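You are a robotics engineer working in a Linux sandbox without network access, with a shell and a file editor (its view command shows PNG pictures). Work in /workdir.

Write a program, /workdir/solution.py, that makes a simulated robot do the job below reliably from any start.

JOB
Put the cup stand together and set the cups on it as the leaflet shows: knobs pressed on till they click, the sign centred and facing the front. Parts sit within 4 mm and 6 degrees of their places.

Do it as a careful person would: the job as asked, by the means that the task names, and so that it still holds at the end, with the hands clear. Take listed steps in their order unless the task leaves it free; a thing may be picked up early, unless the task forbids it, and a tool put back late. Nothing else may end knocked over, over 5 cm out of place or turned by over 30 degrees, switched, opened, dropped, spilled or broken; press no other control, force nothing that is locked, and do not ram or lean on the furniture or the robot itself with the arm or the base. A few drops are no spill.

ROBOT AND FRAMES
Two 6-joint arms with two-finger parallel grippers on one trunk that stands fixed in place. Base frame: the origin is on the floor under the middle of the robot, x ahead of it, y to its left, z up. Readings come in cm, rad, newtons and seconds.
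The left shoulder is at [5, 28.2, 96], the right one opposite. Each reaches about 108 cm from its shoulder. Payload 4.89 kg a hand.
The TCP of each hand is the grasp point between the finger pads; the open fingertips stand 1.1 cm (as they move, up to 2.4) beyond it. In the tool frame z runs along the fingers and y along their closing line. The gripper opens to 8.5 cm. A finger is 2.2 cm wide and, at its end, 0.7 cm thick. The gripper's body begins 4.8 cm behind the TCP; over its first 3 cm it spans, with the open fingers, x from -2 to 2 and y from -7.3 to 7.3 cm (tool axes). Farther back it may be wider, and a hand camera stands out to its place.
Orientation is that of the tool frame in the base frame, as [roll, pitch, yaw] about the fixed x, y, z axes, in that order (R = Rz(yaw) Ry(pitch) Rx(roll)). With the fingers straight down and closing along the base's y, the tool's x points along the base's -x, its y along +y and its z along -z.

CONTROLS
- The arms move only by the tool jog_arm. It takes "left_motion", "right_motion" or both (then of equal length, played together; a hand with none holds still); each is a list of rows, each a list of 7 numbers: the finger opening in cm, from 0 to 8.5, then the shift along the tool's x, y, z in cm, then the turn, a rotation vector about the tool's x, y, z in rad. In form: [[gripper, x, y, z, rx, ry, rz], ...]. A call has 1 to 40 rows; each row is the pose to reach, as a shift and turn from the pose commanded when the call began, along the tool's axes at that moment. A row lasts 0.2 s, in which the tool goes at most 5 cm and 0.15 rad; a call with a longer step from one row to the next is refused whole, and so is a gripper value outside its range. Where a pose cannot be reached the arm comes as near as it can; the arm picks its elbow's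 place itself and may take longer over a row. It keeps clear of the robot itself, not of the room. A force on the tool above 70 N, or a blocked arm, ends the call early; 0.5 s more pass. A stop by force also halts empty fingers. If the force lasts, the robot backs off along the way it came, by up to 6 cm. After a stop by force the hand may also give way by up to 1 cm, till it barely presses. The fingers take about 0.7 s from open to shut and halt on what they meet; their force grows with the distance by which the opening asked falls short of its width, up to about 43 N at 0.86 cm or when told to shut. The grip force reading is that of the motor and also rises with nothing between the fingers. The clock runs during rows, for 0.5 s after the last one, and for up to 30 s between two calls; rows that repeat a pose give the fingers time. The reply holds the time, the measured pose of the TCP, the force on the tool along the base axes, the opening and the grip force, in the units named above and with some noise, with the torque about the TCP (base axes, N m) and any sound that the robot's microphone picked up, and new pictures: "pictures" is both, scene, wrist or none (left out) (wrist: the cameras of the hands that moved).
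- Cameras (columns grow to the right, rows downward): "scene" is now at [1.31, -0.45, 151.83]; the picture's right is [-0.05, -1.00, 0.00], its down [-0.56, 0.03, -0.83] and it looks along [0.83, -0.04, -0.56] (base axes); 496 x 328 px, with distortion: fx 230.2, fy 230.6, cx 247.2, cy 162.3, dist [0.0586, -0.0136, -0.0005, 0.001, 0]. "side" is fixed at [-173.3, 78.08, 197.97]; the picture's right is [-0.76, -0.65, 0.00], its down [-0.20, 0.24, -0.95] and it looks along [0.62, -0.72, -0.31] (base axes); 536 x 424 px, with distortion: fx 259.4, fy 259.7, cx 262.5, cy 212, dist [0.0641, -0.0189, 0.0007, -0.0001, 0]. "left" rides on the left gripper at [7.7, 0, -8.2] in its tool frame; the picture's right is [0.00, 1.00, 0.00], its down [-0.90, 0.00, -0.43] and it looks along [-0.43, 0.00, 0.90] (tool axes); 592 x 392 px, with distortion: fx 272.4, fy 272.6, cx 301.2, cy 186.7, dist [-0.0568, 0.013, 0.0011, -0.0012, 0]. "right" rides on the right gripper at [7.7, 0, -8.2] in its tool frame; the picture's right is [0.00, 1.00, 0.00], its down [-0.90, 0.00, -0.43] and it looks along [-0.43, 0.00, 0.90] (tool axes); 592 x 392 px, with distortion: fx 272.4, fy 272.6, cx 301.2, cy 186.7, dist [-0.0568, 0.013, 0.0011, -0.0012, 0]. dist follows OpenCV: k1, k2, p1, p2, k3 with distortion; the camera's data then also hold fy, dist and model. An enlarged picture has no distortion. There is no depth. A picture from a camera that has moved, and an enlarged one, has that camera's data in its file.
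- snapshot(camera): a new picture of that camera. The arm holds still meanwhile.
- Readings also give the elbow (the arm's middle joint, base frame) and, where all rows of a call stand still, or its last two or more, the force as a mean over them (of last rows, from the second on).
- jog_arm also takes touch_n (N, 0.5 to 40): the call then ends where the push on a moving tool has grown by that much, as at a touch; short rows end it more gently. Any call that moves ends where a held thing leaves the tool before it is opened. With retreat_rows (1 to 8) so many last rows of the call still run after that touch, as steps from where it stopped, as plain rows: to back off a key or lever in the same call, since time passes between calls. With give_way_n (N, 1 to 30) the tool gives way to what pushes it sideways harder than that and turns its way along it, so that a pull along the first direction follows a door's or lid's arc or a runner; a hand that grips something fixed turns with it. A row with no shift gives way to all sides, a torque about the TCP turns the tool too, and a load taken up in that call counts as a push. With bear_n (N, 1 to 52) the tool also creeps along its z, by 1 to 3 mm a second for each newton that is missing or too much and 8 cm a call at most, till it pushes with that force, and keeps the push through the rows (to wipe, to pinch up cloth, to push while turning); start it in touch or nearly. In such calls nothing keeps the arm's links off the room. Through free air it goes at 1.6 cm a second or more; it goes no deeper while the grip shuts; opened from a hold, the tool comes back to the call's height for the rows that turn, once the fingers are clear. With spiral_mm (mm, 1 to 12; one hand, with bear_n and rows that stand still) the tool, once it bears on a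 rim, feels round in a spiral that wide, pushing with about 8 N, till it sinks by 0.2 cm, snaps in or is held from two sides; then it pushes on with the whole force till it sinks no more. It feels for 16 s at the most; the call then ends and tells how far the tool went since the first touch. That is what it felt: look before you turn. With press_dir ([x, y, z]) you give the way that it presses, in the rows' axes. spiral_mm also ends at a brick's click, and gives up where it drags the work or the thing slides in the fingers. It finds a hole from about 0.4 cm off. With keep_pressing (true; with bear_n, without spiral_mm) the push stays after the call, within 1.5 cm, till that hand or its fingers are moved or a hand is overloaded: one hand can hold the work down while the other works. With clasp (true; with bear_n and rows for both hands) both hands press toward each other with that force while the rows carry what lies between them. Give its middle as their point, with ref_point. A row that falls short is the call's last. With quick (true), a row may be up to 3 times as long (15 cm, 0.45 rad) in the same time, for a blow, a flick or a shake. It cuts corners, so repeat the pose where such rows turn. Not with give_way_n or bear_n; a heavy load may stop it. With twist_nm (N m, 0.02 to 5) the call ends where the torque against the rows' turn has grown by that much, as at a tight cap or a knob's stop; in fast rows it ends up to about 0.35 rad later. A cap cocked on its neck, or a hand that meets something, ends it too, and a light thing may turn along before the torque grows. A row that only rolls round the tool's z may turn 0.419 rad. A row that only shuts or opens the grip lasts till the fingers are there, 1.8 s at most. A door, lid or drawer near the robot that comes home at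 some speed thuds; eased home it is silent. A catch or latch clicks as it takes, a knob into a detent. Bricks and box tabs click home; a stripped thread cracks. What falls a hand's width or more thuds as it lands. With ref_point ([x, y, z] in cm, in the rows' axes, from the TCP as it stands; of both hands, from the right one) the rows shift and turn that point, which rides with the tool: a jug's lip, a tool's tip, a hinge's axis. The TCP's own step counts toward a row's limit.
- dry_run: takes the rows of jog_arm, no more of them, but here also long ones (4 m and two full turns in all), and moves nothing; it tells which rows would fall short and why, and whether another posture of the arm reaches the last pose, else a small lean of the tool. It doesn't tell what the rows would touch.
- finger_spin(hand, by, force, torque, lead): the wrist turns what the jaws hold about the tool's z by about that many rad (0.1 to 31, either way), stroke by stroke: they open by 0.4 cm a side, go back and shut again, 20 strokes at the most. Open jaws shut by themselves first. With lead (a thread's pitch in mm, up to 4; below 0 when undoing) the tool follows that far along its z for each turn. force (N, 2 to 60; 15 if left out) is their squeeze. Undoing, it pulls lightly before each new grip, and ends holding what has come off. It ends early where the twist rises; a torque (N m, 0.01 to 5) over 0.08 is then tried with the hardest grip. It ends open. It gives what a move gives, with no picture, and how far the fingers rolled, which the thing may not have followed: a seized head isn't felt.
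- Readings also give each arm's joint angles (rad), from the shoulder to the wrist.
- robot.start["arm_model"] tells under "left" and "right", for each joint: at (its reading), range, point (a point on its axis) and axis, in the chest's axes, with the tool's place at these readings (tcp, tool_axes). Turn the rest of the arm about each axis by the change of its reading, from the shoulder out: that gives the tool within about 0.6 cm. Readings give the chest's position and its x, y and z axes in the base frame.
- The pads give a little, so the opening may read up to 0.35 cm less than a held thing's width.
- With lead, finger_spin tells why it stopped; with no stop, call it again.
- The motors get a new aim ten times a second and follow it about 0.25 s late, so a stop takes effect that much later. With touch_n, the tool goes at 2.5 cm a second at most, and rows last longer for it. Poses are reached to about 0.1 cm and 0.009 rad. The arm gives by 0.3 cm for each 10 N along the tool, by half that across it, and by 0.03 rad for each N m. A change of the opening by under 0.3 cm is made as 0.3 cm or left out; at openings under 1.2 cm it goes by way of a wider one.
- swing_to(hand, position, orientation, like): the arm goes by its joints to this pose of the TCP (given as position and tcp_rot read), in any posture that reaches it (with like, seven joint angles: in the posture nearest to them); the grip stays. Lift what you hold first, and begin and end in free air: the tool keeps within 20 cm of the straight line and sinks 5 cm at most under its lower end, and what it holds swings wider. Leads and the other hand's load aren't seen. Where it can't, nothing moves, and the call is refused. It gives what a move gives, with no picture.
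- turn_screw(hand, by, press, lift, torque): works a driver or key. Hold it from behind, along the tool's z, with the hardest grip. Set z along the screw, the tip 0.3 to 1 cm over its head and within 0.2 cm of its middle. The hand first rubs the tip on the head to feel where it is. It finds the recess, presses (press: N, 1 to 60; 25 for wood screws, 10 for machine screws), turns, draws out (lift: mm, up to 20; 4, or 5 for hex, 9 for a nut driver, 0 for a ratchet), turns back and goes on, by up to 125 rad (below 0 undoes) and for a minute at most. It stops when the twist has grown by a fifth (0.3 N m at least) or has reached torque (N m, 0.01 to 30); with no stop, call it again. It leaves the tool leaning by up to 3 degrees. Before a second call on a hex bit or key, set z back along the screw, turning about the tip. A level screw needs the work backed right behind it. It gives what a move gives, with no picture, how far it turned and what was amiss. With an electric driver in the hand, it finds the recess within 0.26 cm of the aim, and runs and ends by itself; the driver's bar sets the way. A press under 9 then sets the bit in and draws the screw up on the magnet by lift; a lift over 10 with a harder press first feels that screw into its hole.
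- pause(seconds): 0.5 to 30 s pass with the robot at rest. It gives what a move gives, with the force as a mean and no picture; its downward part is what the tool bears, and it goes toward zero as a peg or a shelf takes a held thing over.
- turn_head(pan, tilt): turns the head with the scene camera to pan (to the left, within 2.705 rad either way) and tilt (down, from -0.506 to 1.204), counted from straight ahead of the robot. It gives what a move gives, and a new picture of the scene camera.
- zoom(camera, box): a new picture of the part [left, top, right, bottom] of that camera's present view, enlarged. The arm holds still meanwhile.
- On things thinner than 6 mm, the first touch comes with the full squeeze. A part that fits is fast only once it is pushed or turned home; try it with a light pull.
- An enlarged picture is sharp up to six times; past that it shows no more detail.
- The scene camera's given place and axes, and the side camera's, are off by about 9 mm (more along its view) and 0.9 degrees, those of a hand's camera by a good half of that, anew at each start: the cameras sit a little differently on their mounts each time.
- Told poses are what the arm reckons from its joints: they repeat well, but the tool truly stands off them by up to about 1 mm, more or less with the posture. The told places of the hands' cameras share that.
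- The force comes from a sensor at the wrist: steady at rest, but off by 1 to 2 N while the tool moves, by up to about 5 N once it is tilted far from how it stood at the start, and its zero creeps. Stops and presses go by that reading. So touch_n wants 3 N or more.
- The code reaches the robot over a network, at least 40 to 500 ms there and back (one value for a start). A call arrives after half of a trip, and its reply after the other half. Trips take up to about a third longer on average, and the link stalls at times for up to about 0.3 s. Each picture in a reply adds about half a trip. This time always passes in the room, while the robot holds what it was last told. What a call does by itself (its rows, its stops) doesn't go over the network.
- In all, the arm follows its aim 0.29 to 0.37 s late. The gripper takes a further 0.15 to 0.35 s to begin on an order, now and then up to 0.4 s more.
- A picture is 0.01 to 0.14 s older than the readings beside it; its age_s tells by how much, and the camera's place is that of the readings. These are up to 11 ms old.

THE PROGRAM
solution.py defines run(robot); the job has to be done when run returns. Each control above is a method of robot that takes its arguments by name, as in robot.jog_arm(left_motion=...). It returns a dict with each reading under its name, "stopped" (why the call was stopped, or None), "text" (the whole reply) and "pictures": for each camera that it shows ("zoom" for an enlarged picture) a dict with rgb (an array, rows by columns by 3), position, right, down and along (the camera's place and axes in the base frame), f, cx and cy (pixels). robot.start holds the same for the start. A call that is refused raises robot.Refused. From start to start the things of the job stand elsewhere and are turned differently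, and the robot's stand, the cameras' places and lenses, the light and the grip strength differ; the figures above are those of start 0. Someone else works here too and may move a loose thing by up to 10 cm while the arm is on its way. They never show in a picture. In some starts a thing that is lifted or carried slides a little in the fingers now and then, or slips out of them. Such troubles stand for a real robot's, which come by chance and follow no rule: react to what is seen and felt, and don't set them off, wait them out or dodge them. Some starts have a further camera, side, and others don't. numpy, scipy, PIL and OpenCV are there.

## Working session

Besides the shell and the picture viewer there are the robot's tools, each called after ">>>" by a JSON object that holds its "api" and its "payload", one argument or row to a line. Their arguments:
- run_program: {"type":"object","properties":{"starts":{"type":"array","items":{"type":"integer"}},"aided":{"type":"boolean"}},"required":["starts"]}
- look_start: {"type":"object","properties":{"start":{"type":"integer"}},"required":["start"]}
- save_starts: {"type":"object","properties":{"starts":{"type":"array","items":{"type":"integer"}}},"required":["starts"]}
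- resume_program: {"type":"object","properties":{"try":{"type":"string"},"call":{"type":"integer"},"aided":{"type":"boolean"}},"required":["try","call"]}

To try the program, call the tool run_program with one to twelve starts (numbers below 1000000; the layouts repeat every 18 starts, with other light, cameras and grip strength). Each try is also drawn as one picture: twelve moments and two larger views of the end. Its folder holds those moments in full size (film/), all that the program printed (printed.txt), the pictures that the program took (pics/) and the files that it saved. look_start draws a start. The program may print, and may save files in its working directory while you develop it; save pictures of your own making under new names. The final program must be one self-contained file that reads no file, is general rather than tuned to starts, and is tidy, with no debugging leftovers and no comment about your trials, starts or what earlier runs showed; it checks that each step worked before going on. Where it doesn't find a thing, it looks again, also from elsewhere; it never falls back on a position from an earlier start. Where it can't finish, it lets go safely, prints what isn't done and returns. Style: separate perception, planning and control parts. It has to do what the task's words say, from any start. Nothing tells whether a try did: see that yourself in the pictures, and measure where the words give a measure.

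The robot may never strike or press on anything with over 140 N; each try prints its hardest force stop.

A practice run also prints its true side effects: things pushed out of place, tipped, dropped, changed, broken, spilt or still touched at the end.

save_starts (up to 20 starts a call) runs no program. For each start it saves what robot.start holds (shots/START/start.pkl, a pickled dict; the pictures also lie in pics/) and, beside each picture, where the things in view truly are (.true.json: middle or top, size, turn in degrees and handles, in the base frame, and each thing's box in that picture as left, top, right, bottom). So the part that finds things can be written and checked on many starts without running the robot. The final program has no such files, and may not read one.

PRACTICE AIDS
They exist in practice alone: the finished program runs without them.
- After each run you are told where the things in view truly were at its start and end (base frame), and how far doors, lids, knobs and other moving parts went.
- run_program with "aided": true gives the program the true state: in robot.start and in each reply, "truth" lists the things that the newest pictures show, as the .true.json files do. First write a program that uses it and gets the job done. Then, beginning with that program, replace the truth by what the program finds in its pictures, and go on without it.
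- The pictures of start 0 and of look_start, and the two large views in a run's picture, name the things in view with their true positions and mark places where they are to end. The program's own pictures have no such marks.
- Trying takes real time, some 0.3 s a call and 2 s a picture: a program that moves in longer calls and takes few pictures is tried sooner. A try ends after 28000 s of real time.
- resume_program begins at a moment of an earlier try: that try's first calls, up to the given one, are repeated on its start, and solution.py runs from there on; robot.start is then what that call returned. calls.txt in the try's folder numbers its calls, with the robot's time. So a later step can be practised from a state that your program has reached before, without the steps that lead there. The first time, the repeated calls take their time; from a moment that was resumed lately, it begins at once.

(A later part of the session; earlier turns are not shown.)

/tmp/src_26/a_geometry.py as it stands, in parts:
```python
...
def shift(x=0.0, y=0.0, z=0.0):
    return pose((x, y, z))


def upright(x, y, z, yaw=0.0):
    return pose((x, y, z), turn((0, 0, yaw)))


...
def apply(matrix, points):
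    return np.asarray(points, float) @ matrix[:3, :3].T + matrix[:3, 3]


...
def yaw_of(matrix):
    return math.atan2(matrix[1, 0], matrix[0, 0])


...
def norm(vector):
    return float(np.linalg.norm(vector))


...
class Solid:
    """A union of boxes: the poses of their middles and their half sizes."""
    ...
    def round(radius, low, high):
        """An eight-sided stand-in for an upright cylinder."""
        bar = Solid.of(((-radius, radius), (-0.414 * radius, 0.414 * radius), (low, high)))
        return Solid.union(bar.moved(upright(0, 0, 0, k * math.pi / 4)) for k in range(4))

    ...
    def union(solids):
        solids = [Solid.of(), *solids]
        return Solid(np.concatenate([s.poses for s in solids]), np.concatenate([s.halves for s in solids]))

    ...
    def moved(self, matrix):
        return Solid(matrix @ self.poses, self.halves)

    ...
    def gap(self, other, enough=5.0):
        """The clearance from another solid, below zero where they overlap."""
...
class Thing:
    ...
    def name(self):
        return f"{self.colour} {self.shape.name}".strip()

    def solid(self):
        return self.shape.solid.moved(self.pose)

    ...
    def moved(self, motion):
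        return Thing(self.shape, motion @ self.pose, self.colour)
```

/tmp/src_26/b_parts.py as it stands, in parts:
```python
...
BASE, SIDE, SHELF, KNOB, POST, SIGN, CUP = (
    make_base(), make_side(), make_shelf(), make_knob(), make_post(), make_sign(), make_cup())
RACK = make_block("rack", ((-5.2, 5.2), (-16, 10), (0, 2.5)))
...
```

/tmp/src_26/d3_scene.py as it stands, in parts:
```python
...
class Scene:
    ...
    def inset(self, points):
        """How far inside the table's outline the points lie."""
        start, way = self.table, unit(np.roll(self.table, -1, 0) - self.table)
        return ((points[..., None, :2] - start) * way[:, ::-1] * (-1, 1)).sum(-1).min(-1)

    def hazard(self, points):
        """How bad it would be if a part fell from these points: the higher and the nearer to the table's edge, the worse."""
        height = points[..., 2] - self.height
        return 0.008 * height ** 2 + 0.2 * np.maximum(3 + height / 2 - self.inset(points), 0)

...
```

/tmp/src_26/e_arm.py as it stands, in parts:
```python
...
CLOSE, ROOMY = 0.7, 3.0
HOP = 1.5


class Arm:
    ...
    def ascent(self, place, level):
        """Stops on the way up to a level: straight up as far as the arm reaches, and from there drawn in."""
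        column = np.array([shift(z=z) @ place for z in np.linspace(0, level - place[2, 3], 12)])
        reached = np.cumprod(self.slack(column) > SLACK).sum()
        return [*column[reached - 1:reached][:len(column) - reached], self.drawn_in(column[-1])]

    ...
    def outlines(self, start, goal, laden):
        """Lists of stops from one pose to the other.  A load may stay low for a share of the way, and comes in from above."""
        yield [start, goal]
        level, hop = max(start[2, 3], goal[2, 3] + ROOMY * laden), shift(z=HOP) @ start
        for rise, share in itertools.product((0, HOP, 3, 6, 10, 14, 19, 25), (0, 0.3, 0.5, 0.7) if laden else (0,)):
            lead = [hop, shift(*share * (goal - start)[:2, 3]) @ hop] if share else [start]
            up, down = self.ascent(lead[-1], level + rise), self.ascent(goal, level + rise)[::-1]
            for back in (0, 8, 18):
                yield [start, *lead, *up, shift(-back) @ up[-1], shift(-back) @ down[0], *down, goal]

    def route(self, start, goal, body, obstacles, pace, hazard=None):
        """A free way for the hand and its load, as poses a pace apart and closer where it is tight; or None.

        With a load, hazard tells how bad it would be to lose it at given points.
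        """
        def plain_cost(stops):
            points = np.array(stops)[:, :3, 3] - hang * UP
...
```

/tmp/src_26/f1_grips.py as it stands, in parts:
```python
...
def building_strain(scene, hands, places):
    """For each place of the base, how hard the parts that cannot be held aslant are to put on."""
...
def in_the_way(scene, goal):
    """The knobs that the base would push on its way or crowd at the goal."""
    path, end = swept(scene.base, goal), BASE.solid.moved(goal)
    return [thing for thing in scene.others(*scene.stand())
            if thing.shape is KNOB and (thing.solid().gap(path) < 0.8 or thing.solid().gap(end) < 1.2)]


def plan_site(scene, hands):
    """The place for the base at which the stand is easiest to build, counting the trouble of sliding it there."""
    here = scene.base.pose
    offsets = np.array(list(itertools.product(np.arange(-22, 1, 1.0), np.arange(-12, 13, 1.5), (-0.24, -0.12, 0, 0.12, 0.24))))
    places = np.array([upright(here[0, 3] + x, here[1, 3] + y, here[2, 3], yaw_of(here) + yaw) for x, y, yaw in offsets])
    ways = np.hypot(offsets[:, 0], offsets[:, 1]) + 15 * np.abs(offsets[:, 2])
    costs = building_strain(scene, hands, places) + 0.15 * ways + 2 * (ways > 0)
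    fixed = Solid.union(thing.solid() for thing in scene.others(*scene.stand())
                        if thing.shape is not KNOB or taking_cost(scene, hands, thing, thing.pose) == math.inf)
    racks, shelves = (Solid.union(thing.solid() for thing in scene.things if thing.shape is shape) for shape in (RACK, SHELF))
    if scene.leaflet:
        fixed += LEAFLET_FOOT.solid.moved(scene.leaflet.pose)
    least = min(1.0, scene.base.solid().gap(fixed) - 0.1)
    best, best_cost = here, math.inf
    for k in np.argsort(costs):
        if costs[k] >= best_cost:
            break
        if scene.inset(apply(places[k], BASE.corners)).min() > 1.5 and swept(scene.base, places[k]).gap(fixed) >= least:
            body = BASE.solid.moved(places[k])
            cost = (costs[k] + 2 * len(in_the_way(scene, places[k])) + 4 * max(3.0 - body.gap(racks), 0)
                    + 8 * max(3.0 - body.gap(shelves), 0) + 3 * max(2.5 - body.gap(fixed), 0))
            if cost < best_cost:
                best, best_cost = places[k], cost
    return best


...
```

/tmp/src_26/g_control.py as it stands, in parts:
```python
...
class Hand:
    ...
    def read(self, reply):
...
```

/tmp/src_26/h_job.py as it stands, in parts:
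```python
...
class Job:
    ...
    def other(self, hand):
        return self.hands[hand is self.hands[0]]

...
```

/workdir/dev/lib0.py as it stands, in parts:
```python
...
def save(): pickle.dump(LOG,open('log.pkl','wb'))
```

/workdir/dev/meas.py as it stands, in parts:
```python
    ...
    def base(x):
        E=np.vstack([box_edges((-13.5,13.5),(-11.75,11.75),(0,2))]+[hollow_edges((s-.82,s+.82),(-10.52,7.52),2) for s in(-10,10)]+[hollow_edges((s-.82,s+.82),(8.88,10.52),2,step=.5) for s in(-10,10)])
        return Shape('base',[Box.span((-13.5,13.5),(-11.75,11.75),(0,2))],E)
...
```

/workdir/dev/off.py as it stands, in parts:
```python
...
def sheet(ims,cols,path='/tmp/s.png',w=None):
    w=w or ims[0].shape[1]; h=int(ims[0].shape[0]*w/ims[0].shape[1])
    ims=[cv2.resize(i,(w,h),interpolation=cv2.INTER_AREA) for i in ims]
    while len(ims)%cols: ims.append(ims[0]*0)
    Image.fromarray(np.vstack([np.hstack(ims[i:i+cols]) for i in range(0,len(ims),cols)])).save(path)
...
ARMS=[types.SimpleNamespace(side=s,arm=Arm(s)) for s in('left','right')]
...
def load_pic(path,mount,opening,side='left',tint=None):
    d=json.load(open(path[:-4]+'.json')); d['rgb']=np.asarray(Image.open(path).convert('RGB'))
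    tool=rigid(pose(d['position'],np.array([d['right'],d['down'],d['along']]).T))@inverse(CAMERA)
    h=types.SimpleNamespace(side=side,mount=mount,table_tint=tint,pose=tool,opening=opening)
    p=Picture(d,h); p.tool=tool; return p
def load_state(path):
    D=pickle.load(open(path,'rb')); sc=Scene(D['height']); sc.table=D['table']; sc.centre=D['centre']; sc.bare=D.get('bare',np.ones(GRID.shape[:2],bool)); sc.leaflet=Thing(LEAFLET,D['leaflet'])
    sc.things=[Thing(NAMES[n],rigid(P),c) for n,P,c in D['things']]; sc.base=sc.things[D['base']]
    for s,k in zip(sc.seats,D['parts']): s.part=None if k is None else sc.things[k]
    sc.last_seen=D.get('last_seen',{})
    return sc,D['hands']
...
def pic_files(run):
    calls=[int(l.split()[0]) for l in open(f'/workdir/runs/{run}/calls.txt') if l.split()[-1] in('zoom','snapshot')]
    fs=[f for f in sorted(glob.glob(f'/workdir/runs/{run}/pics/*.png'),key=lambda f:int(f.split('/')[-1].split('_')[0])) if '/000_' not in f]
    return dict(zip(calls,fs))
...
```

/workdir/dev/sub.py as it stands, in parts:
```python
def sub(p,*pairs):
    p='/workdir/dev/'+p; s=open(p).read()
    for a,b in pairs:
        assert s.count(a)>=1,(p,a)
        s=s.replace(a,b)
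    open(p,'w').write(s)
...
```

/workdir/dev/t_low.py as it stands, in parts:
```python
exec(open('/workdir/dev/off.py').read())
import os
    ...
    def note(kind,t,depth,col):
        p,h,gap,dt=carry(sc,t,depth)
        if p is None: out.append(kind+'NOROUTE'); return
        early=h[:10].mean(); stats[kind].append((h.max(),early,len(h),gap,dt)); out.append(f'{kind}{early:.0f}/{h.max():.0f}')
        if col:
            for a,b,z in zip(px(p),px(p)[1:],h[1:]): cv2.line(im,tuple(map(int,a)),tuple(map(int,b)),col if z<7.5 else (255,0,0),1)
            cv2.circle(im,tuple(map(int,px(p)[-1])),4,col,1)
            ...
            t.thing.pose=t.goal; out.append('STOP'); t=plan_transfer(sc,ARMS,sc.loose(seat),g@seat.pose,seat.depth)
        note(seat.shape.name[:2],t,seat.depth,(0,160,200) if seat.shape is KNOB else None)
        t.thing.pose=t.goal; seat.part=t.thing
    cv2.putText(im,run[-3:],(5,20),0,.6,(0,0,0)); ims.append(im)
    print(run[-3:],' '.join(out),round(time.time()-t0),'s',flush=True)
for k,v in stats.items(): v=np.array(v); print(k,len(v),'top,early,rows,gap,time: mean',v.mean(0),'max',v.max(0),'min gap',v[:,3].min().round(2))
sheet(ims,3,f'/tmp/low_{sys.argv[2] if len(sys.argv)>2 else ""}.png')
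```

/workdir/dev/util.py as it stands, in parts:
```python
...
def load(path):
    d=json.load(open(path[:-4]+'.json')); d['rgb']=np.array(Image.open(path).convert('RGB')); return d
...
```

```bash
cd /workdir; cat > /tmp/v.py <<'E'
exec(open('/workdir/dev/off.py').read())
run=sys.argv[1]; calls=[int(c) for c in sys.argv[3:]]; pf=pic_files(run); ims=[]
for c in calls:
    im=np.array(Image.open(pf[c]).convert('RGB').resize((592,392))); im=(255*np.clip(im*(110/im.mean())/255,0,1)**.8).astype(np.uint8); cv2.putText(im,str(c),(5,22),0,.7,(255,255,0),2); ims.append(im)
    print(c,json.load(open(pf[c][:-4]+'.json'))['position'])
sheet(ims,int(sys.argv[2]))
E
python /tmp/v.py 026_start199 2 450 453 469 471; awk '$2>690 && $2<1250' runs/026_start201/calls.txt | awk '{printf "%s %s %s;", $1,$2,substr($4,1,1)}'
```

```text
450 [80.03, -30.74, 106.95]
453 [64.51, -48.75, 88.98]
469 [48.77, -46.94, 119.69]
471 [52.97, -18.98, 120.2]
261 691.2 j;262 692.4 j;263 693.7 j;264 696.4 j;265 697.7 j;266 699.0 j;267 700.3 j;268 701.6 j;269 703.0 j;270 704.3 j;271 705.5 j;272 707.8 j;273 709.3 j;274 711.3 j;275 713.9 j;276 714.2 z;277 722.7 j;278 725.2 j;279 734.4 j;280 734.6 s;281 736.3 j;282 738.4 j;283 740.5 j;284 742.8 j;285 750.5 j;286 755.0 j;287 755.2 s;288 758.5 j;289 760.0 j;290 761.3 j;291 761.5 s;292 763.7 j;293 765.0 j;294 766.3 j;295 773.8 j;296 775.2 j;297 777.4 j;298 781.3 j;299 781.5 z;300 785.1 j;301 797.3 j;302 797.5 s;303 799.1 j;304 801.4 j;305 803.6 j;306 805.9 j;307 815.1 j;308 818.4 j;309 818.6 s;310 820.8 j;311 822.4 j;312 823.7 j;313 831.0 j;314 832.5 j;315 834.5 j;316 838.7 j;317 839.0 z;318 841.6 j;319 854.5 j;320 854.8 s;321 856.5 j;322 858.5 j;323 860.8 j;324 863.2 j;325 865.1 j;326 866.2 j;327 868.0 j;328 870.1 j;329 873.3 j;330 873.6 s;331 876.6 j;332 876.9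 s;333 880.4 j;334 882.3 j;335 882.6 s;336 885.6 j;337 885.9 s;338 913.8 j;339 916.7 j;340 917.0 z;341 920.6 j;342 920.9 z;343 926.8 j;344 927.1 z;345 933.0 j;346 935.2 j;347 935.5 z;348 938.7 j;349 941.2 j;350 949.6 j;351 950.0 s;352 951.6 j;353 953.7 j;354 956.0 j;355 958.3 j;356 967.3 j;357 968.6 j;358 970.7 j;359 971.0 s;360 973.3 j;361 974.8 j;362 976.1 j;363 983.5 j;364 985.0 j;365 987.1 j;366 991.0 j;367 991.2 z;368 996.2 j;369 1007.9 j;370 1008.2 z;371 1009.8 j;372 1012.1 j;373 1013.6 j;374 1015.9 j;375 1022.5 j;376 1024.5 j;377 1024.8 z;378 1026.6 j;379 1031.8 j;380 1034.2 j;381 1036.1 j;382 1038.2 j;383 1044.7 j;384 1048.3 j;385 1060.3 j;386 1060.6 z;387 1062.3 j;388 1064.5 j;389 1066.2 j;390 1068.5 j;391 1075.0 j;392 1077.0 j;393 1077.3 z;394 1079.2 j;395 1080.5 j;396 1085.7 j;397 1088.0 j;398 1089.9 j;399 1092.0 j;400 1099.5 j;401 1101.8 j;402 1108.4 j;403 1108.6 z;404 1110.3 j;405 1112.3 j;406 1113.8 j;407 1116.1 j;408 1122.0 j;409 1124.1 j;410 1124.3 z;411 1125.6 j;412 1129.4 j;413 1133.5 j;414 1137.1 j;415 1139.5 j;416 1141.0 j;417 1143.2 j;418 1146.3 j;419 1146.5 s;420 1149.6 j;421 1149.8 s;422 1153.2 j;423 1155.0 j;424 1155.3 s;425 1158.3 j;426 1158.6 s;427 1170.8 j;428 1173.6 j;429 1173.9 z;430 1177.7 j;431 1178.0 z;432 1184.0 j;433 1184.3 z;434 1191.4 j;435 1193.8 j;436 1194.0 z;437 1199.0 j;438 1201.4 j;439 1209.8 j;440 1210.1 z;441 1211.8 j;442 1214.2 j;443 1215.6 j;444 1217.9 j;445 1221.7 j;446 1223.8 j;447 1224.1 z;448 1226.0 j;449 1230.3 j;450 1232.2 j;451 1234.3 j;452 1236.4 j;453 1241.9 j;454 1247.3 j;
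```

View /tmp/s.png

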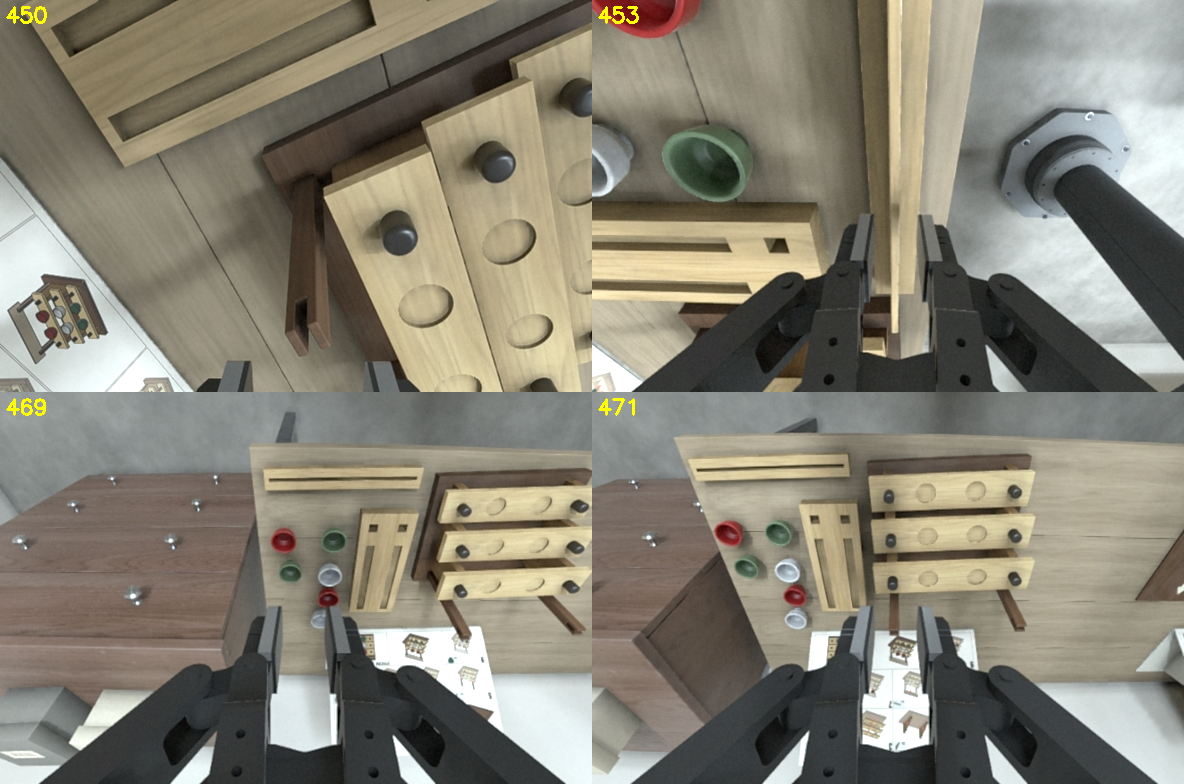

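```bash
cd /workdir; python /tmp/v.py 026_start201 3 377 386 393 403 410 421 426 429 433; python - <<'E'
exec(open('/workdir/dev/off.py').read())
sheet([np.array(Image.open('/tmp/s.png'))],1,w=1500)
E
awk '$2>1240 && $2<1480' runs/026_start201/calls.txt | awk '{printf "%s %s %s;", $1,$2,substr($4,1,1)}'
```

```text
377 [70.48, 12.0, 98.58]
386 [57.61, 19.09, 88.5]
393 [71.23, -7.95, 98.51]
403 [58.43, 33.17, 88.31]
410 [64.44, 11.91, 95.02]
421 [52.88, 8.98, 120.32]
426 [52.87, -19.04, 120.45]
429 [56.64, 25.28, 102.21]
433 [61.14, 11.27, 101.39]
453 1241.9 j;454 1247.3 j;455 1253.3 j;456 1253.5 z;457 1255.2 j;458 1257.3 j;459 1259.0 j;460 1261.2 j;461 1268.7 j;462 1270.8 j;463 1271.1 z;464 1272.8 j;465 1274.1 j;466 1275.4 j;467 1280.8 j;468 1283.1 j;469 1285.0 j;470 1287.1 j;471 1294.1 j;472 1296.4 j;473 1302.9 j;474 1303.1 z;475 1304.8 j;476 1307.1 j;477 1308.8 j;478 1311.1 j;479 1318.4 j;480 1321.1 j;481 1321.4 z;482 1323.2 j;483 1324.6 j;484 1328.8 j;485 1330.7 j;486 1333.0 j;487 1335.1 j;488 1339.5 j;489 1342.9 j;490 1343.2 z;491 1344.9 j;492 1347.2 j;493 1348.6 j;494 1350.9 j;495 1356.2 j;496 1357.3 j;497 1358.9 j;498 1361.0 j;499 1364.1 j;500 1364.4 s;501 1367.5 j;502 1367.7 s;503 1371.3 j;504 1373.0 j;505 1373.4 s;506 1376.4 j;507 1376.8 s;508 1389.2 j;509 1389.5 z;510 1393.2 j;511 1393.5 z;512 1399.3 j;513 1399.6 z;514 1406.5 j;515 1411.6 j;516 1411.9 s;517 1417.8 j;518 1418.0 s;519 1421.2 j;520 1421.5 s;521 1425.4 j;522 1425.6 s;523 1434.3 j;524 1438.0 j;525 1438.3 z;526 1442.0 j;527 1442.3 z;528 1448.1 j;529 1448.4 z;530 1453.2 j;531 1453.5 s;532 1459.3 j;533 1459.6 s;534 1463.1 j;535 1463.4 s;536 1467.4 j;537 1467.7 s;538 1477.6 j;539 1477.9 z;
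```

View /tmp/s.png

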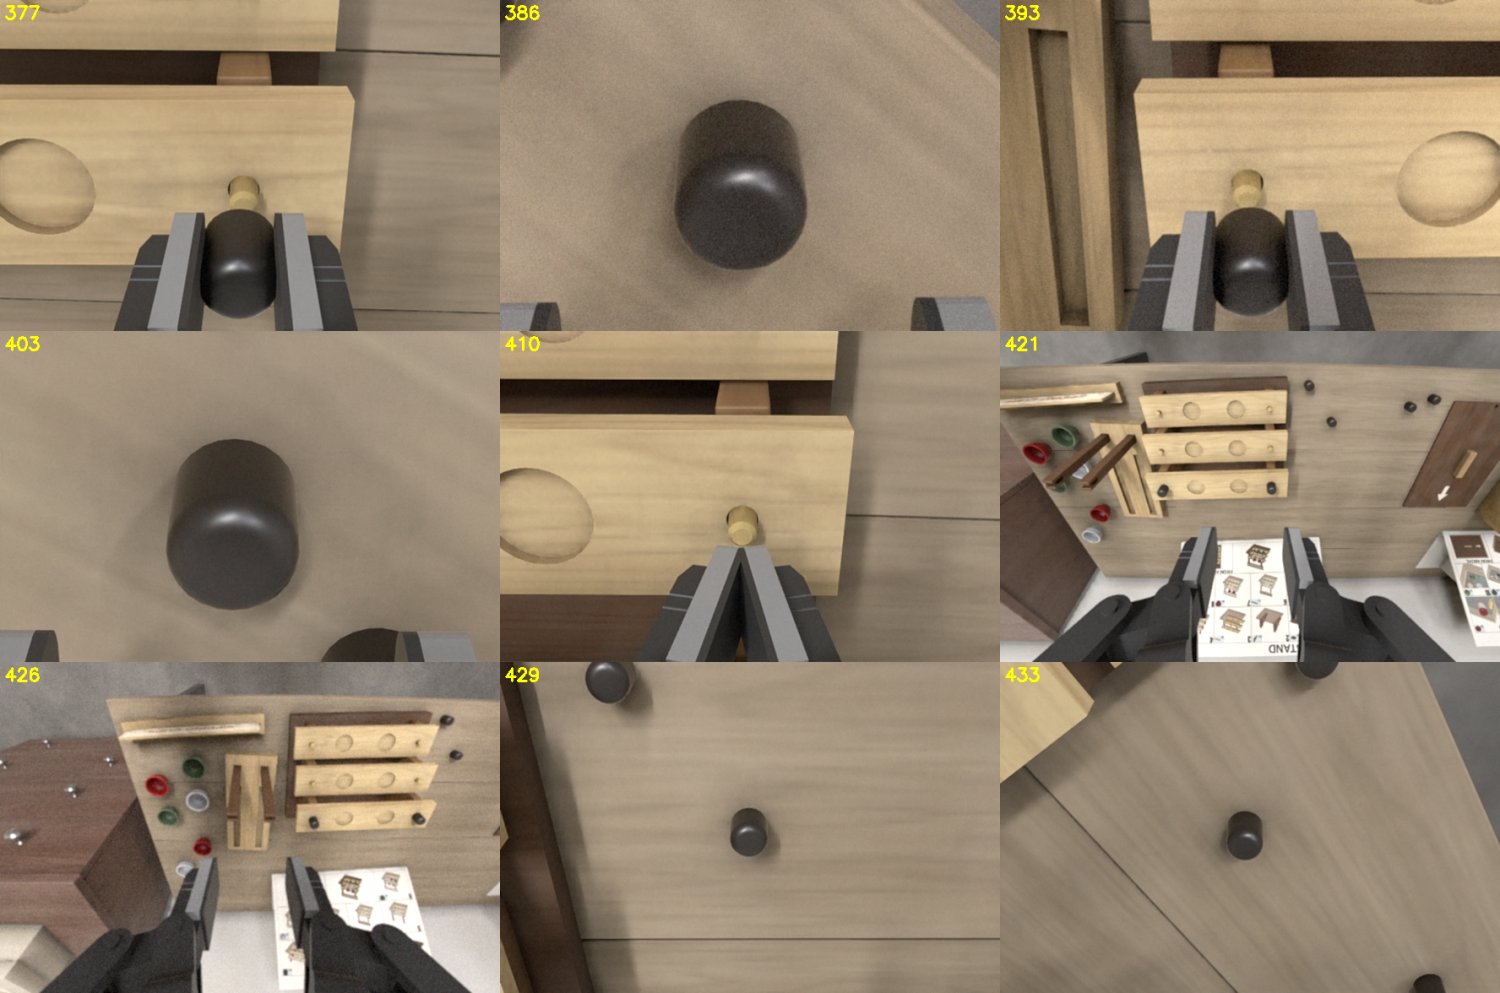

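```bash
cd /workdir; python /tmp/v.py 026_start201 2 481 490 502 507; for r in runs/01[6-9]_* runs/02[0-5]_*; do [ -f $r/dev.log ] || continue; grep -q "^SURVEY" $r/dev.log || continue; p=$(grep -h "Stopped\|Error" $r/printed.txt | cut -c1-70| head -1); d=$(awk '/^(BRING|SET_ASIDE)/{w=$1" "$2" "$3} /^SETBACK/&&/(left|leaves|slip)/{printf "[%s] ", w}' $r/dev.log); [ -n "$p$d" ] && echo "${r#runs/} $d $p"; done
```

```text
481 [58.47, 11.57, 91.5]
490 [57.4, 43.33, 88.32]
502 [52.71, 9.06, 120.28]
507 [52.85, -18.92, 120.36]
016_start113 [BRING side right]  Stopped, because the side is not seen to sit well.
016_start116  Stopped, because stopped in row 26 (right hand): the force on the tool
016_start117  Stopped, because the side is not seen to sit well.
016_start120 [BRING side right]  Stopped, because no side was found.
016_start123  Stopped, because stopped in row 25 (right hand): the force on the tool
018_start117 [BRING side right]  RuntimeError: too many setbacks
018_start129  RuntimeError: too many setbacks
020_start115 [BRING shelf left]  RuntimeError: too many setbacks
020_start119 [SET_ASIDE knob left]  
020_start130  RuntimeError: too many setbacks
021_start115 [BRING shelf left]  
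021_start130 [BRING shelf left]  RuntimeError: too many setbacks
021_start134 [BRING shelf left]  
021_start142  RuntimeError: too many setbacks
021_start143 [BRING post right]  RuntimeError: too many setbacks
021_start145 [BRING shelf left]  
022_start146 [BRING side right]  Stopped, because a shelf was not found.
022_start147 [BRING shelf left] [BRING shelf left]  Stopped, because a sign was not found.
022_start148 [BRING side right]  Stopped, because the shelf cannot be brought to its seat.
022_start149 [SET_ASIDE knob right]  
022_start150  Stopped, because a sign was not found.
022_start151  Stopped, because a post was not found.
022_start153  Stopped, because a knob cannot be set aside.
022_start154  Stopped, because a post was not found.
022_start155  Stopped, because a sign was not found.
022_start156  Stopped, because a shelf was not found.
022_start157  Stopped, because a sign was not found.
023_start158 [BRING knob right]  RuntimeError: too many setbacks
023_start162  RuntimeError: too many setbacks
023_start164 [BRING shelf right]  
023_start165 [BRING shelf left]  
023_start166 [BRING knob right]  
024_start170 [SET_ASIDE knob left]  
024_start176 [SET_ASIDE knob left] [SET_ASIDE knob right]  RuntimeError: too many setbacks
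024_start178 [SET_ASIDE knob left]  
024_start180 [SET_ASIDE knob right]  RuntimeError: too many setbacks
025_start185 [SET_ASIDE knob left]  
025_start192  RuntimeError: too many setbacks
025_start193 [BRING shelf left]  
```

View /tmp/s.png

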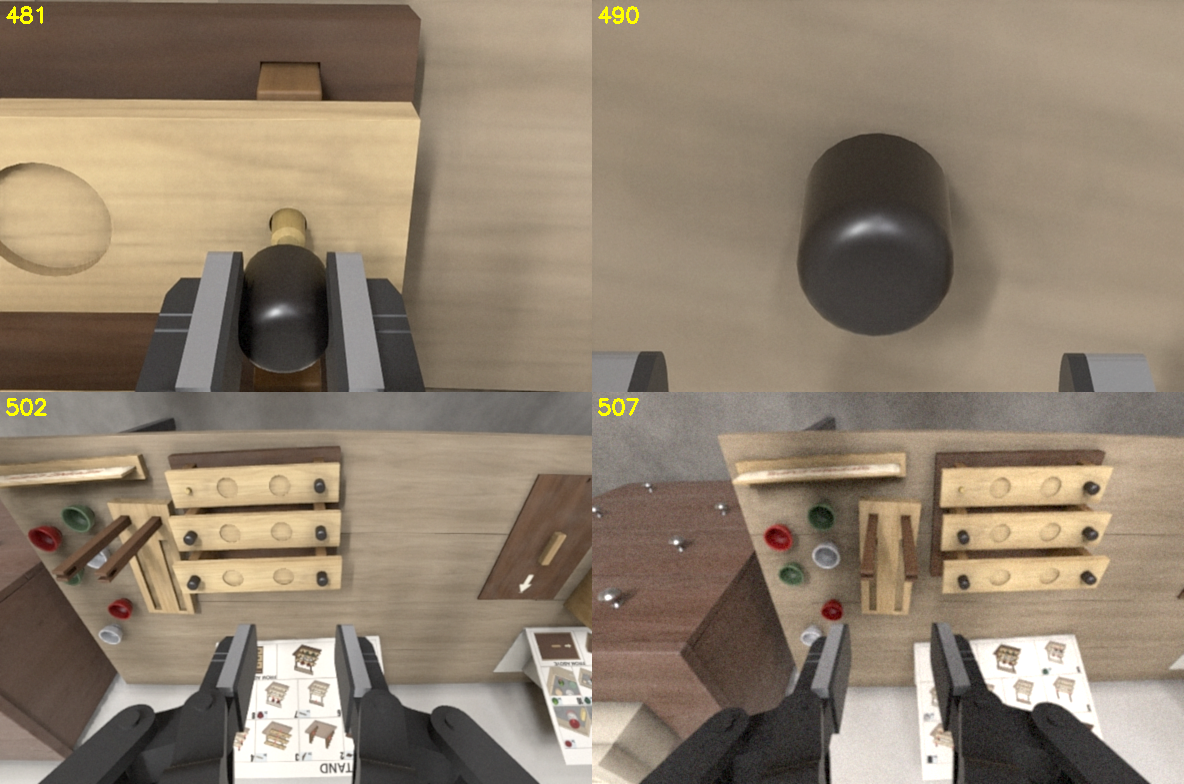

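```bash
cd /workdir; for r in 020_start119 022_start149 023_start158 023_start166 024_start170 024_start176 024_start178 024_start180 025_start185; do echo "== $r"; awk '/^(BRING|SET_ASIDE)/{w=$0} /^ #/{p2=p1;p1=$0} /^SETBACK/&&/(left|leaves|slip)/&&w~/knob/{print "  " substr(p2,1,75); print "  " substr(p1,1,150); n=3} /identify knob/&&/True/&&n>0{print; n=0}' runs/$r/dev.log; done
```

```text
== 020_start119
   #104 t262 l n20 g0.0  -> [69.6  37.94 81.75] op 1.76 F [0.4, 0.7, 0.2] T [
   #105 t265 l n3 g0.0 {'touch_n': 12.5} -> [69.71 38.01 77.67] op 1.76 F [0.4, 0.7, 1.7] T [-0.11, 0.1, 0.01] stopped in row 3 (left hand): TOUCH 
  identify knob [70.11 37.84 73.04  2.78 -6.37 -0.22] -> [70.15 37.81 73.01  0.64 -1.73 -0.41] True
== 022_start149
   #124 t338 r n35 g0.0  -> [ 73.54 -53.93  84.65] op 1.37 F [0.2, 0.1, -0.3]
   #125 t342 r n6 g0.0 {'touch_n': 12.5} -> [ 73.61 -54.08  77.1 ] op 1.37 F [0.1, 0.5, 0.0] T [-0.08, 0.03, 0.01]  
  identify knob [ 74.22 -53.38  72.93  -2.34  -4.03   0.05] -> [ 74.17 -53.32  73.07  -0.46  -1.9    1.61] True
== 023_start158
   #329 t836 r n7 g0.0  -> [ 70.92 -14.43  78.81] op 1.77 F [0.2, 0.7, -0.8] 
   #330 t838 r n32 g0.0  -> [ 70.89 -14.43  90.22] op 0.0 F [0.1, 0.5, -0.9] T [-0.1, 0.02, -0.04] stopped in row 7 (right hand): the held thing left th
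  identify knob [ 75.63 -16.63  74.21 -19.24  97.96  19.25] -> [  77.28  -15.7    74.    109.53   35.35 -107.29] True
== 023_start166
   #305 t780 r n16 g0.0  -> [ 81.42 -12.79  89.84] op 1.47 F [-0.1, -0.5, -0.
   #306 t782 r n2 g0.0 {'touch_n': 12.5} -> [ 81.53 -12.69  86.89] op 1.47 F [0.7, -0.7, 0.3] T [0.11, 0.07, 0.03]  
  identify knob [ 70.09  17.67  73.06  -4.18 -19.91   0.34] -> [ 69.87  18.77  73.88  67.59  74.56 -72.  ] True
== 024_start170
   #109 t294 l n29 g0.0  -> [69.6  41.97 81.77] op 1.44 F [0.0, -0.1, 0.4] T 
   #110 t296 l n3 g0.0 {'touch_n': 12.5} -> [69.57 41.97 76.95] op 1.44 F [0.1, -0.4, 0.3] T [0.05, 0.03, 0.03]  
  identify knob [67.05  5.69 73.88 -4.13 91.21  4.34] -> [  68.81    5.97   73.94  127.12   11.07 -121.86] True
== 024_start176
   #57 t163 l n7 g0.0  -> [72.47 -1.32 78.66] op 1.8 F [-1.0, -0.2, -0.7] T [
   #58 t166 l n15 g0.0  -> [ 71.36 -12.12  78.64] op 0.0 F [0.0, 0.4, -0.4] T [-0.06, 0.0, -0.02] stopped in row 12 (left hand): the held thing left the
  identify knob [ 70.19 -16.04  73.99 -23.19  92.33  24.28] -> [ 70.29 -16.1   73.82 -26.65  86.81  34.32] True
   #103 t311 r n7 g0.0  -> [77.7  -5.64 78.65] op 1.8 F [0.5, 0.7, -0.6] T [-
   #104 t315 r n30 g0.0  -> [ 71.09 -13.27  92.68] op 0.0 F [0.2, 0.8, -0.4] T [-0.1, 0.06, 0.02] stopped in row 16 (right hand): the held thing left th
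== 024_start178
   #128 t357 l n7 g0.0  -> [74.43 -5.41 78.66] op 1.77 F [-0.1, -0.1, -0.5] T
   #129 t360 l n24 g0.0  -> [73.15  7.   81.67] op 0.0 F [0.3, -0.3, 0.3] T [0.07, 0.02, -0.01] stopped in row 9 (left hand): the held thing left the to
  identify knob [ 77.44  -7.84  72.97   6.82 -10.61   0.44] -> [ 76.78  -7.06  73.84  45.74  80.42 -50.29] True
== 024_start180
   #72 t215 r n7 g0.0  -> [66.01 -2.12 78.71] op 1.77 F [0.2, 1.0, -1.1] T [-
   #73 t218 r n19 g0.0  -> [66.26 -4.64 88.67] op 0.0 F [-0.4, 0.8, -0.8] T [-0.1, -0.05, -0.03] stopped in row 7 (right hand): the held thing left the 
== 025_start185
   #123 t391 l n7 g0.0  -> [75.21 -7.44 78.94] op 1.79 F [-0.2, -0.6, -1.0] T
   #124 t394 l n26 g0.0  -> [73.26  6.38 80.44] op 0.0 F [-0.3, -1.3, -0.8] T [0.2, -0.05, -0.02] stopped in row 9 (left hand): the held thing left the 
  identify knob [71.2   0.91 72.93 -4.23 -8.41 -0.12] -> [ 70.65   0.17  73.79 -49.82  75.57  53.46] True
```

```bash
cd /workdir; cat > /tmp/site.py <<'E'
exec(open('/workdir/dev/off.py').read())
RUNS=[f'025_start{k}' for k in range(182,188)]+[f'024_start{k}' for k in range(170,182)]
for run in RUNS[int(sys.argv[1])::2]:
    f=min(glob.glob(f'/workdir/runs/{run}/state_*.pkl'),key=lambda f:int(f.split('_')[-1][:-4])); sc,_=load_state(f)
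    g=plan_site(sc,ARMS); here=sc.base.pose
    xs=np.arange(72,87,2.); places=np.array([upright(x,g[1,3],g[2,3],yaw_of(g)) for x in xs])
    racks, shelves = (Solid.union(t.solid() for t in sc.things if t.shape is s) for s in (RACK, SHELF))
    print(int(run[-3:])%18,'edge %.1f'%sc.table[:,0].min(),'base',here[:2,3].round(0),'site',g[:2,3].round(0),'strain',building_strain(sc,ARMS,places).round(0),'way',[len(in_the_way(sc,p)) for p in places],'rack',np.round([BASE.solid.moved(p).gap(racks) for p in places[::3]],1),'shelf',np.round([BASE.solid.moved(p).gap(shelves) for p in places[::3]],1),flush=True)
E
(OMP_NUM_THREADS=1 python /tmp/site.py 0 > /tmp/l1.txt 2>&1 &); OMP_NUM_THREADS=1 python /tmp/site.py 1 > /tmp/l2.txt 2>&1; sleep 8; sort -n /tmp/l1.txt /tmp/l2.txt; stat -c '%y %n' runs runs/026_start204 runs/026_start210
```

```text
0 edge 59.2 base [85. -3.] site [73. -3.] strain [10. 11. 13. 16. 20. 25. 78. 81.] way [6, 6, 6, 4, 3, 0, 0, 0] rack [4.1 3.6 3.2] shelf [3.6 3.5 3.6]
1 edge 59.2 base [89. -8.] site [ 74. -10.] strain [ 5.  6.  9. 11. 16. 20. 75. 79.] way [5, 5, 5, 5, 4, 3, 2, 1] rack [2.4 2.2 2. ] shelf [3.9 4.1 4.4]
2 edge 59.2 base [ 87. -14.] site [ 79. -14.] strain [ 7.  8.  9. 11. 14. 19. 73. 75.] way [6, 6, 6, 3, 2, 1, 1, 1] rack [2.9 2.4 1.8] shelf [2.4 2.7 3. ]
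3 edge 59.2 base [90.  4.] site [73.  2.] strain [10. 10. 12. 14. 19. 23. 29. 81.] way [6, 6, 6, 4, 4, 4, 4, 1] rack [2.4 2.3 2.4] shelf [3.5 3.1 3. ]
4 edge 59.2 base [88. -3.] site [74. -3.] strain [ 8.  9. 12. 14. 18. 21. 75. 80.] way [6, 6, 6, 4, 4, 3, 3, 0] rack [3.8 3.6 3.5] shelf [4.4 4.4 4.6]
5 edge 64.0 base [ 94. -13.] site [ 77. -13.] strain [ 7.  7.  8. 11. 14. 17. 22. 76.] way [6, 6, 6, 6, 6, 6, 5, 4] rack [2.8 2.9 2.9] shelf [3.2 3.2 3.2]
6 edge 59.2 base [87. -3.] site [73. -3.] strain [ 8. 10. 12. 15. 18. 22. 26. 80.] way [6, 6, 6, 5, 4, 3, 1, 0] rack [3.1 3.1 3.1] shelf [4.5 4.1 3.9]
7 edge 64.0 base [88. -6.] site [78. -8.] strain [18. 20. 21. 23. 26. 29. 34. 88.] way [6, 6, 6, 6, 6, 5, 3, 2] rack [1.6 1.7 1.8] shelf [3.5 3.4 3.3]
8 edge 59.2 base [87. -1.] site [73. -3.] strain [10. 11. 14. 16. 19. 23. 76. 81.] way [6, 6, 6, 5, 3, 3, 2, 0] rack [2.3 2.1 1.9] shelf [3.6 3.7 3.8]
9 edge 59.2 base [88. -2.] site [75. -5.] strain [ 7.  8. 10. 12. 15. 19. 75. 77.] way [5, 5, 5, 5, 5, 5, 4, 0] rack [3.2 3.  2.8] shelf [5. 5. 5.]
10 edge 64.0 base [90. -8.] site [78. -8.] strain [ 9. 11. 13. 16. 19. 24. 29. 83.] way [6, 6, 6, 6, 6, 6, 5, 2] rack [3.4 3.5 3.5] shelf [3.3 3.2 3.1]
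11 edge 59.6 base [83. -2.] site [77. -2.] strain [ 8. 11. 12. 15. 18. 22. 26. 81.] way [5, 5, 5, 3, 2, 0, 0, 0] rack [3.1 2.9 2.8] shelf [3.2 2.9 2.8]
12 edge 59.2 base [ 86. -13.] site [ 81. -13.] strain [ 5.  5.  7.  9. 12. 15. 19. 74.] way [6, 6, 6, 5, 3, 2, 0, 0] rack [3.6 3.6 3.6] shelf [3.3 3.2 3.2]
13 edge 64.0 base [90. -0.] site [80. -5.] strain [10. 11. 12. 14. 17. 22. 78. 81.] way [5, 5, 5, 5, 5, 5, 5, 3] rack [3.5 3.2 2.9] shelf [5. 5. 5.]
14 edge 64.0 base [95.  2.] site [79.  2.] strain [14. 15. 17. 18. 21. 25. 30. 83.] way [6, 6, 6, 6, 6, 6, 5, 5] rack [2.4 2.7 3. ] shelf [3.9 3.6 3.3]
15 edge 59.2 base [86. -9.] site [74. -7.] strain [ 7.  9. 11. 13. 15. 19. 25. 79.] way [6, 6, 6, 4, 3, 3, 2, 0] rack [3.9 3.7 3.5] shelf [2.9 2.6 2.5]
16 edge 64.0 base [93. -8.] site [78. -8.] strain [ 8.  9. 11. 14. 18. 21. 26. 80.] way [6, 6, 6, 6, 6, 4, 3, 2] rack [3.1 3.1 3.1] shelf [5.  4.7 4.4]
17 edge 59.2 base [85. -2.] site [73. -2.] strain [ 7.  9. 11. 14. 17. 20. 25. 79.] way [6, 6, 6, 4, 2, 1, 0, 0] rack [3.7 3.7 3.6] shelf [3.1 3.  3. ]
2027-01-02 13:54:14.748830584 +0000 runs
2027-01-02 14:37:47.312926071 +0000 runs/026_start204
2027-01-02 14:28:17.988905263 +0000 runs/026_start210
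```

```bash
cd /workdir; cat dev/sub.py; cat > /tmp/e4.py <<'E'
exec(open('/workdir/dev/sub.py').read())
sub('src/e_arm.py',
("HOP = 1.5\n","HOPS, INWARD = (1.5, 3.0), 7.0\n"),
('''        """Lists of stops from one pose to the other.  A load may stay low for a share of the way, and comes in from above."""
        yield [start, goal]
        level, hop = max(start[2, 3], goal[2, 3] + ROOMY * laden), shift(z=HOP) @ start
        for rise, share in itertools.product((0, HOP, 3, 6, 10, 14, 19, 25), (0, 0.3, 0.5, 0.7) if laden else (0,)):
            lead = [hop, shift(*share * (goal - start)[:2, 3]) @ hop] if share else [start]
            up, down = self.ascent(lead[-1], level + rise), self.ascent(goal, level + rise)[::-1]
            for back in (0, 8, 18):
                yield [start, *lead, *up, shift(-back) @ up[-1], shift(-back) @ down[0], *down, goal]
''','''        """Lists of stops from one pose to the other.

        A load may first move in from the table's front edge and stay low for a share of the way; it comes in from above.
        """
        yield [start, goal]
        leads = [([start], (0, 8, 18))]
        for hop, inward, share in itertools.product(HOPS if laden else (), (0, INWARD), (0, 0.3, 0.5, 0.7)):
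            inside = shift(inward, 0, hop) @ start
            leads += [([shift(z=hop) @ start, inside, shift(*share * (goal - inside)[:2, 3]) @ inside], (0,))] * (inward + share > 0)
        for level in max(start[2, 3], goal[2, 3] + ROOMY * laden) + np.array((0, *HOPS, 6, 10, 14, 19, 25)):
            down = self.ascent(goal, level)[::-1]
            for lead, backs in leads:
                up = self.ascent(lead[-1], level)
                yield from ([start, *lead, *up, shift(-back) @ up[-1], shift(-back) @ down[0], *down, goal] for back in backs)
'''))
sub('src/d3_scene.py',("0.008 * height ** 2 + 0.2 * np.maximum(3 + height / 2 - self.inset(points), 0)","0.008 * height ** 2 + 0.5 * np.maximum(5 + height / 2 - self.inset(points), 0)"))
sub('src/f1_grips.py',
('''    """The place for the base at which the stand is easiest to build, counting the trouble of sliding it there."""''',
 '''    """The place for the base, well in from the edge, at which the stand is easiest to build, counting the trouble of sliding it there."""'''),
('''    costs = building_strain(scene, hands, places) + 0.15 * ways + 2 * (ways > 0)
''','''    insets = np.array([scene.inset(apply(place, BASE.corners)).min() for place in places])
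    costs = building_strain(scene, hands, places) + 0.15 * ways + 2 * (ways > 0) + 1.8 * np.maximum(7 - insets, 0)
'''),
("if scene.inset(apply(places[k], BASE.corners)).min() > 1.5 and swept","if insets[k] > 1.5 and swept"))
E
cd dev && python /tmp/e4.py && cd .. && grep -n "HOP\b" dev/src/*.py; sed -i 's/^RUNS=.*/RUNS=[f"025_start{k}" for k in range(182,188)]+[f"024_start{k}" for k in range(170,182)]/' dev/t_low.py
python - <<'E'
s=open('/workdir/dev/t_low.py').read()
s=s.replace("early=h[:10].mean(); stats[kind].append((h.max(),early,len(h),gap,dt)); out.append(f'{kind}{early:.0f}/{h.max():.0f}')",
"risk=(np.maximum(1-sc.inset(p)/(5+2*np.sqrt(np.maximum(h,0))),0)*np.r_[0,np.linalg.norm(np.diff(p,axis=0),axis=1)]).sum(); stats[kind].append((h.max(),risk,len(h),gap,dt)); out.append(f'{kind}{risk:.0f}/{h.max():.0f}')")
s=s.replace("note(seat.shape.name[:2],t,","note(seat.shape.name[:3],t,").replace("(0,160,200) if seat.shape is KNOB else None","(0,160,200) if seat.shape in (KNOB,SIGN) else None").replace("top,early","top,risk").replace("print(run[-3:],","print(run[-3:],g[:2,3].round(0),")
open('/workdir/dev/t_low.py','w').write(s)
E
(OMP_NUM_THREADS=1 timeout 560 python dev/t_low.py all 181 183 > /tmp/l1.txt 2>&1 &); OMP_NUM_THREADS=1 timeout 560 python dev/t_low.py all 176 180 > /tmp/l2.txt 2>&1; sleep 15; cat /tmp/l1.txt /tmp/l2.txt
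```

```text
def sub(p,*pairs):
    p='/workdir/dev/'+p; s=open(p).read()
    for a,b in pairs:
        assert s.count(a)>=1,(p,a)
        s=s.replace(a,b)
    open(p,'w').write(s)
def between(p,a,b,new):
    p='/workdir/dev/'+p; s=open(p).read(); i=s.index(a); j=s.index(b,i) if b else len(s)
    open(p,'w').write(s[:i]+new+s[j:])
183 [79.  2.] p1/3 p3/4 p3/4 p1/4 sid0/6 sid0/25 she0/17 she0/17 she0/18 kno2/18 kno12/18 kno8/14 kno9/14 kno2/11 kno8/12 pos0/16 pos0/20 sig4/24 cup0/17 cup1/17 cup2/13 cup6/13 cup1/16 cup1/16 111 s
176 [84.  2.] p1/3 p2/4 p2/3 p3/4 p1/4 sid0/7 sid0/25 she0/17 she0/17 she0/18 kno9/18 kno13/18 kno12/14 kno9/14 kno3/11 kno5/14 pos0/16 pos0/21 sig4/24 cup1/17 cup0/17 cup1/13 cup1/19 cup1/16 cup1/16 106 s
180 [82. -3.] sid0/6 sid0/20 she0/17 she0/17 she0/18 kno12/18 kno13/18 kno6/14 kno5/14 kno2/11 kno1/11 pos0/16 pos0/16 sig2/24 cup1/17 cup0/17 cup0/13 cup6/13 cup0/16 cup2/16 67 s
tpark 5 top,risk,rows,gap,time: mean [7.43 7.43 7.43 7.43 7.43] max [10.9 10.9 10.9 10.9 10.9] min gap 3.15
p 5 top,risk,rows,gap,time: mean [ 3.7   1.89 12.6   2.07  0.35] max [ 4.5   3.46 21.    3.1   0.71] min gap 1.58
sid 4 top,risk,rows,gap,time: mean [14.75  0.   28.25  1.39  0.52] max [25.3   0.   36.    2.24  0.65] min gap 0.8
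she 6 top,risk,rows,gap,time: mean [17.2   0.03 43.17  2.44  0.59] max [17.7   0.19 47.    2.98  0.89] min gap 2.0
kno 12 top,risk,rows,gap,time: mean [14.45  7.57 21.5   2.11  0.36] max [17.7  12.85 34.    2.96  0.62] min gap 1.78
pos 4 top,risk,rows,gap,time: mean [17.42  0.05 48.    1.3   0.76] max [20.77  0.2  82.    1.4   1.16] min gap 1.02
sig 2 top,risk,rows,gap,time: mean [23.7   3.3  40.    1.74  0.49] max [23.7   4.14 40.    2.48  0.56] min gap 1.0
cup 12 top,risk,rows,gap,time: mean [15.7   1.07 37.25  1.03  0.84] max [19.2   5.82 43.    2.27  1.29] min gap 0.52
```

```bash
cd /workdir; python - <<'E'
exec(open('/workdir/dev/sub.py').read())
sub('src/f1_grips.py',("1.8 * np.maximum(7 - insets, 0)","0.15 * np.maximum(10 - insets, 0) ** 2"))
E
cat /tmp/l1.txt | head -3; (OMP_NUM_THREADS=1 timeout 560 python dev/t_low.py all 181 183 174 > /tmp/l1.txt 2>&1 &); OMP_NUM_THREADS=1 timeout 560 python dev/t_low.py all 176 180 179 > /tmp/l2.txt 2>&1; sleep 40; grep -v "mean" /tmp/l1.txt /tmp/l2.txt; python -c "
from PIL import Image; import numpy as np
Image.fromarray(np.vstack([np.array(Image.open(f'/tmp/low_{k}.png')) for k in (181,176)])).save('/tmp/s.png')"
```

```text
183 [79.  2.] p1/3 p3/4 p3/4 p1/4 sid0/6 sid0/25 she0/17 she0/17 she0/18 kno2/18 kno12/18 kno8/14 kno9/14 kno2/11 kno8/12 pos0/16 pos0/20 sig4/24 cup0/17 cup1/17 cup2/13 cup6/13 cup1/16 cup1/16 111 s
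181 [81. -8.] p0/2 p2/4 p0/6 sid0/6 sid0/20 she0/17 she0/17 she0/18 kno9/18 kno0/18 kno5/14 kno8/14 kno3/11 kno1/12 pos0/18 pos0/16 sig7/24 cup1/17 cup0/17 cup0/13 cup0/13 cup1/16 cup10/10 78 s
tpark 7 top,risk,rows,gap,time: mean [5.6 5.6 5.6 5.6 5.6] max [10.04 10.04 10.04 10.04 10.04] min gap 0.72
/tmp/l1.txt:183 [79.  2.] p1/3 p3/4 p3/4 p1/4 sid0/6 sid0/25 she0/17 she0/17 she0/18 kno2/18 kno12/18 kno8/14 kno9/14 kno2/11 kno8/12 pos0/16 pos0/20 sig4/24 cup0/17 cup1/17 cup2/13 cup6/13 cup1/16 cup1/16 90 s
/tmp/l1.txt:174 [ 81. -13.] p2/6 p7/6 sid0/6 sid0/20 she0/17 she0/17 she0/18 kno0/18 kno6/18 kno4/14 kno6/14 kno6/11 kno4/11 pos0/17 pos0/6 sig1/24 cup0/17 cup0/17 cup0/13 cup2/19 cup2/16 cup0/16 116 s
/tmp/l1.txt:181 [81. -8.] p0/2 p2/4 p0/6 sid0/6 sid0/20 she0/17 she0/17 she0/18 kno9/18 kno0/18 kno5/14 kno8/14 kno3/11 kno1/12 pos0/18 pos0/16 sig7/24 cup1/17 cup0/17 cup0/13 cup0/13 cup1/16 cup10/10 77 s
/tmp/l2.txt:176 [84.  2.] p1/3 p2/4 p2/3 p3/4 p1/4 sid0/7 sid0/25 she0/17 she0/17 she0/18 kno9/18 kno13/18 kno12/14 kno9/14 kno3/11 kno5/14 pos0/16 pos0/21 sig4/24 cup1/17 cup0/17 cup1/13 cup1/19 cup1/16 cup1/16 88 s
/tmp/l2.txt:179 [81. -2.] p2/4 sid0/6 sid0/20 she0/17 she0/17 she0/18 kno11/18 kno9/18 kno5/14 kno6/14 kno3/11 kno3/11 pos0/16 pos0/20 sig8/24 cup0/17 cup1/18 cup0/13 cup1/19 cup9/10 cup0/11 129 s
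/tmp/l2.txt:180 [82. -3.] sid0/6 sid0/20 she0/17 she0/17 she0/18 kno12/18 kno13/18 kno6/14 kno5/14 kno2/11 kno1/11 pos0/16 pos0/16 sig2/24 cup1/17 cup0/17 cup0/13 cup6/13 cup0/16 cup2/16 63 s
```

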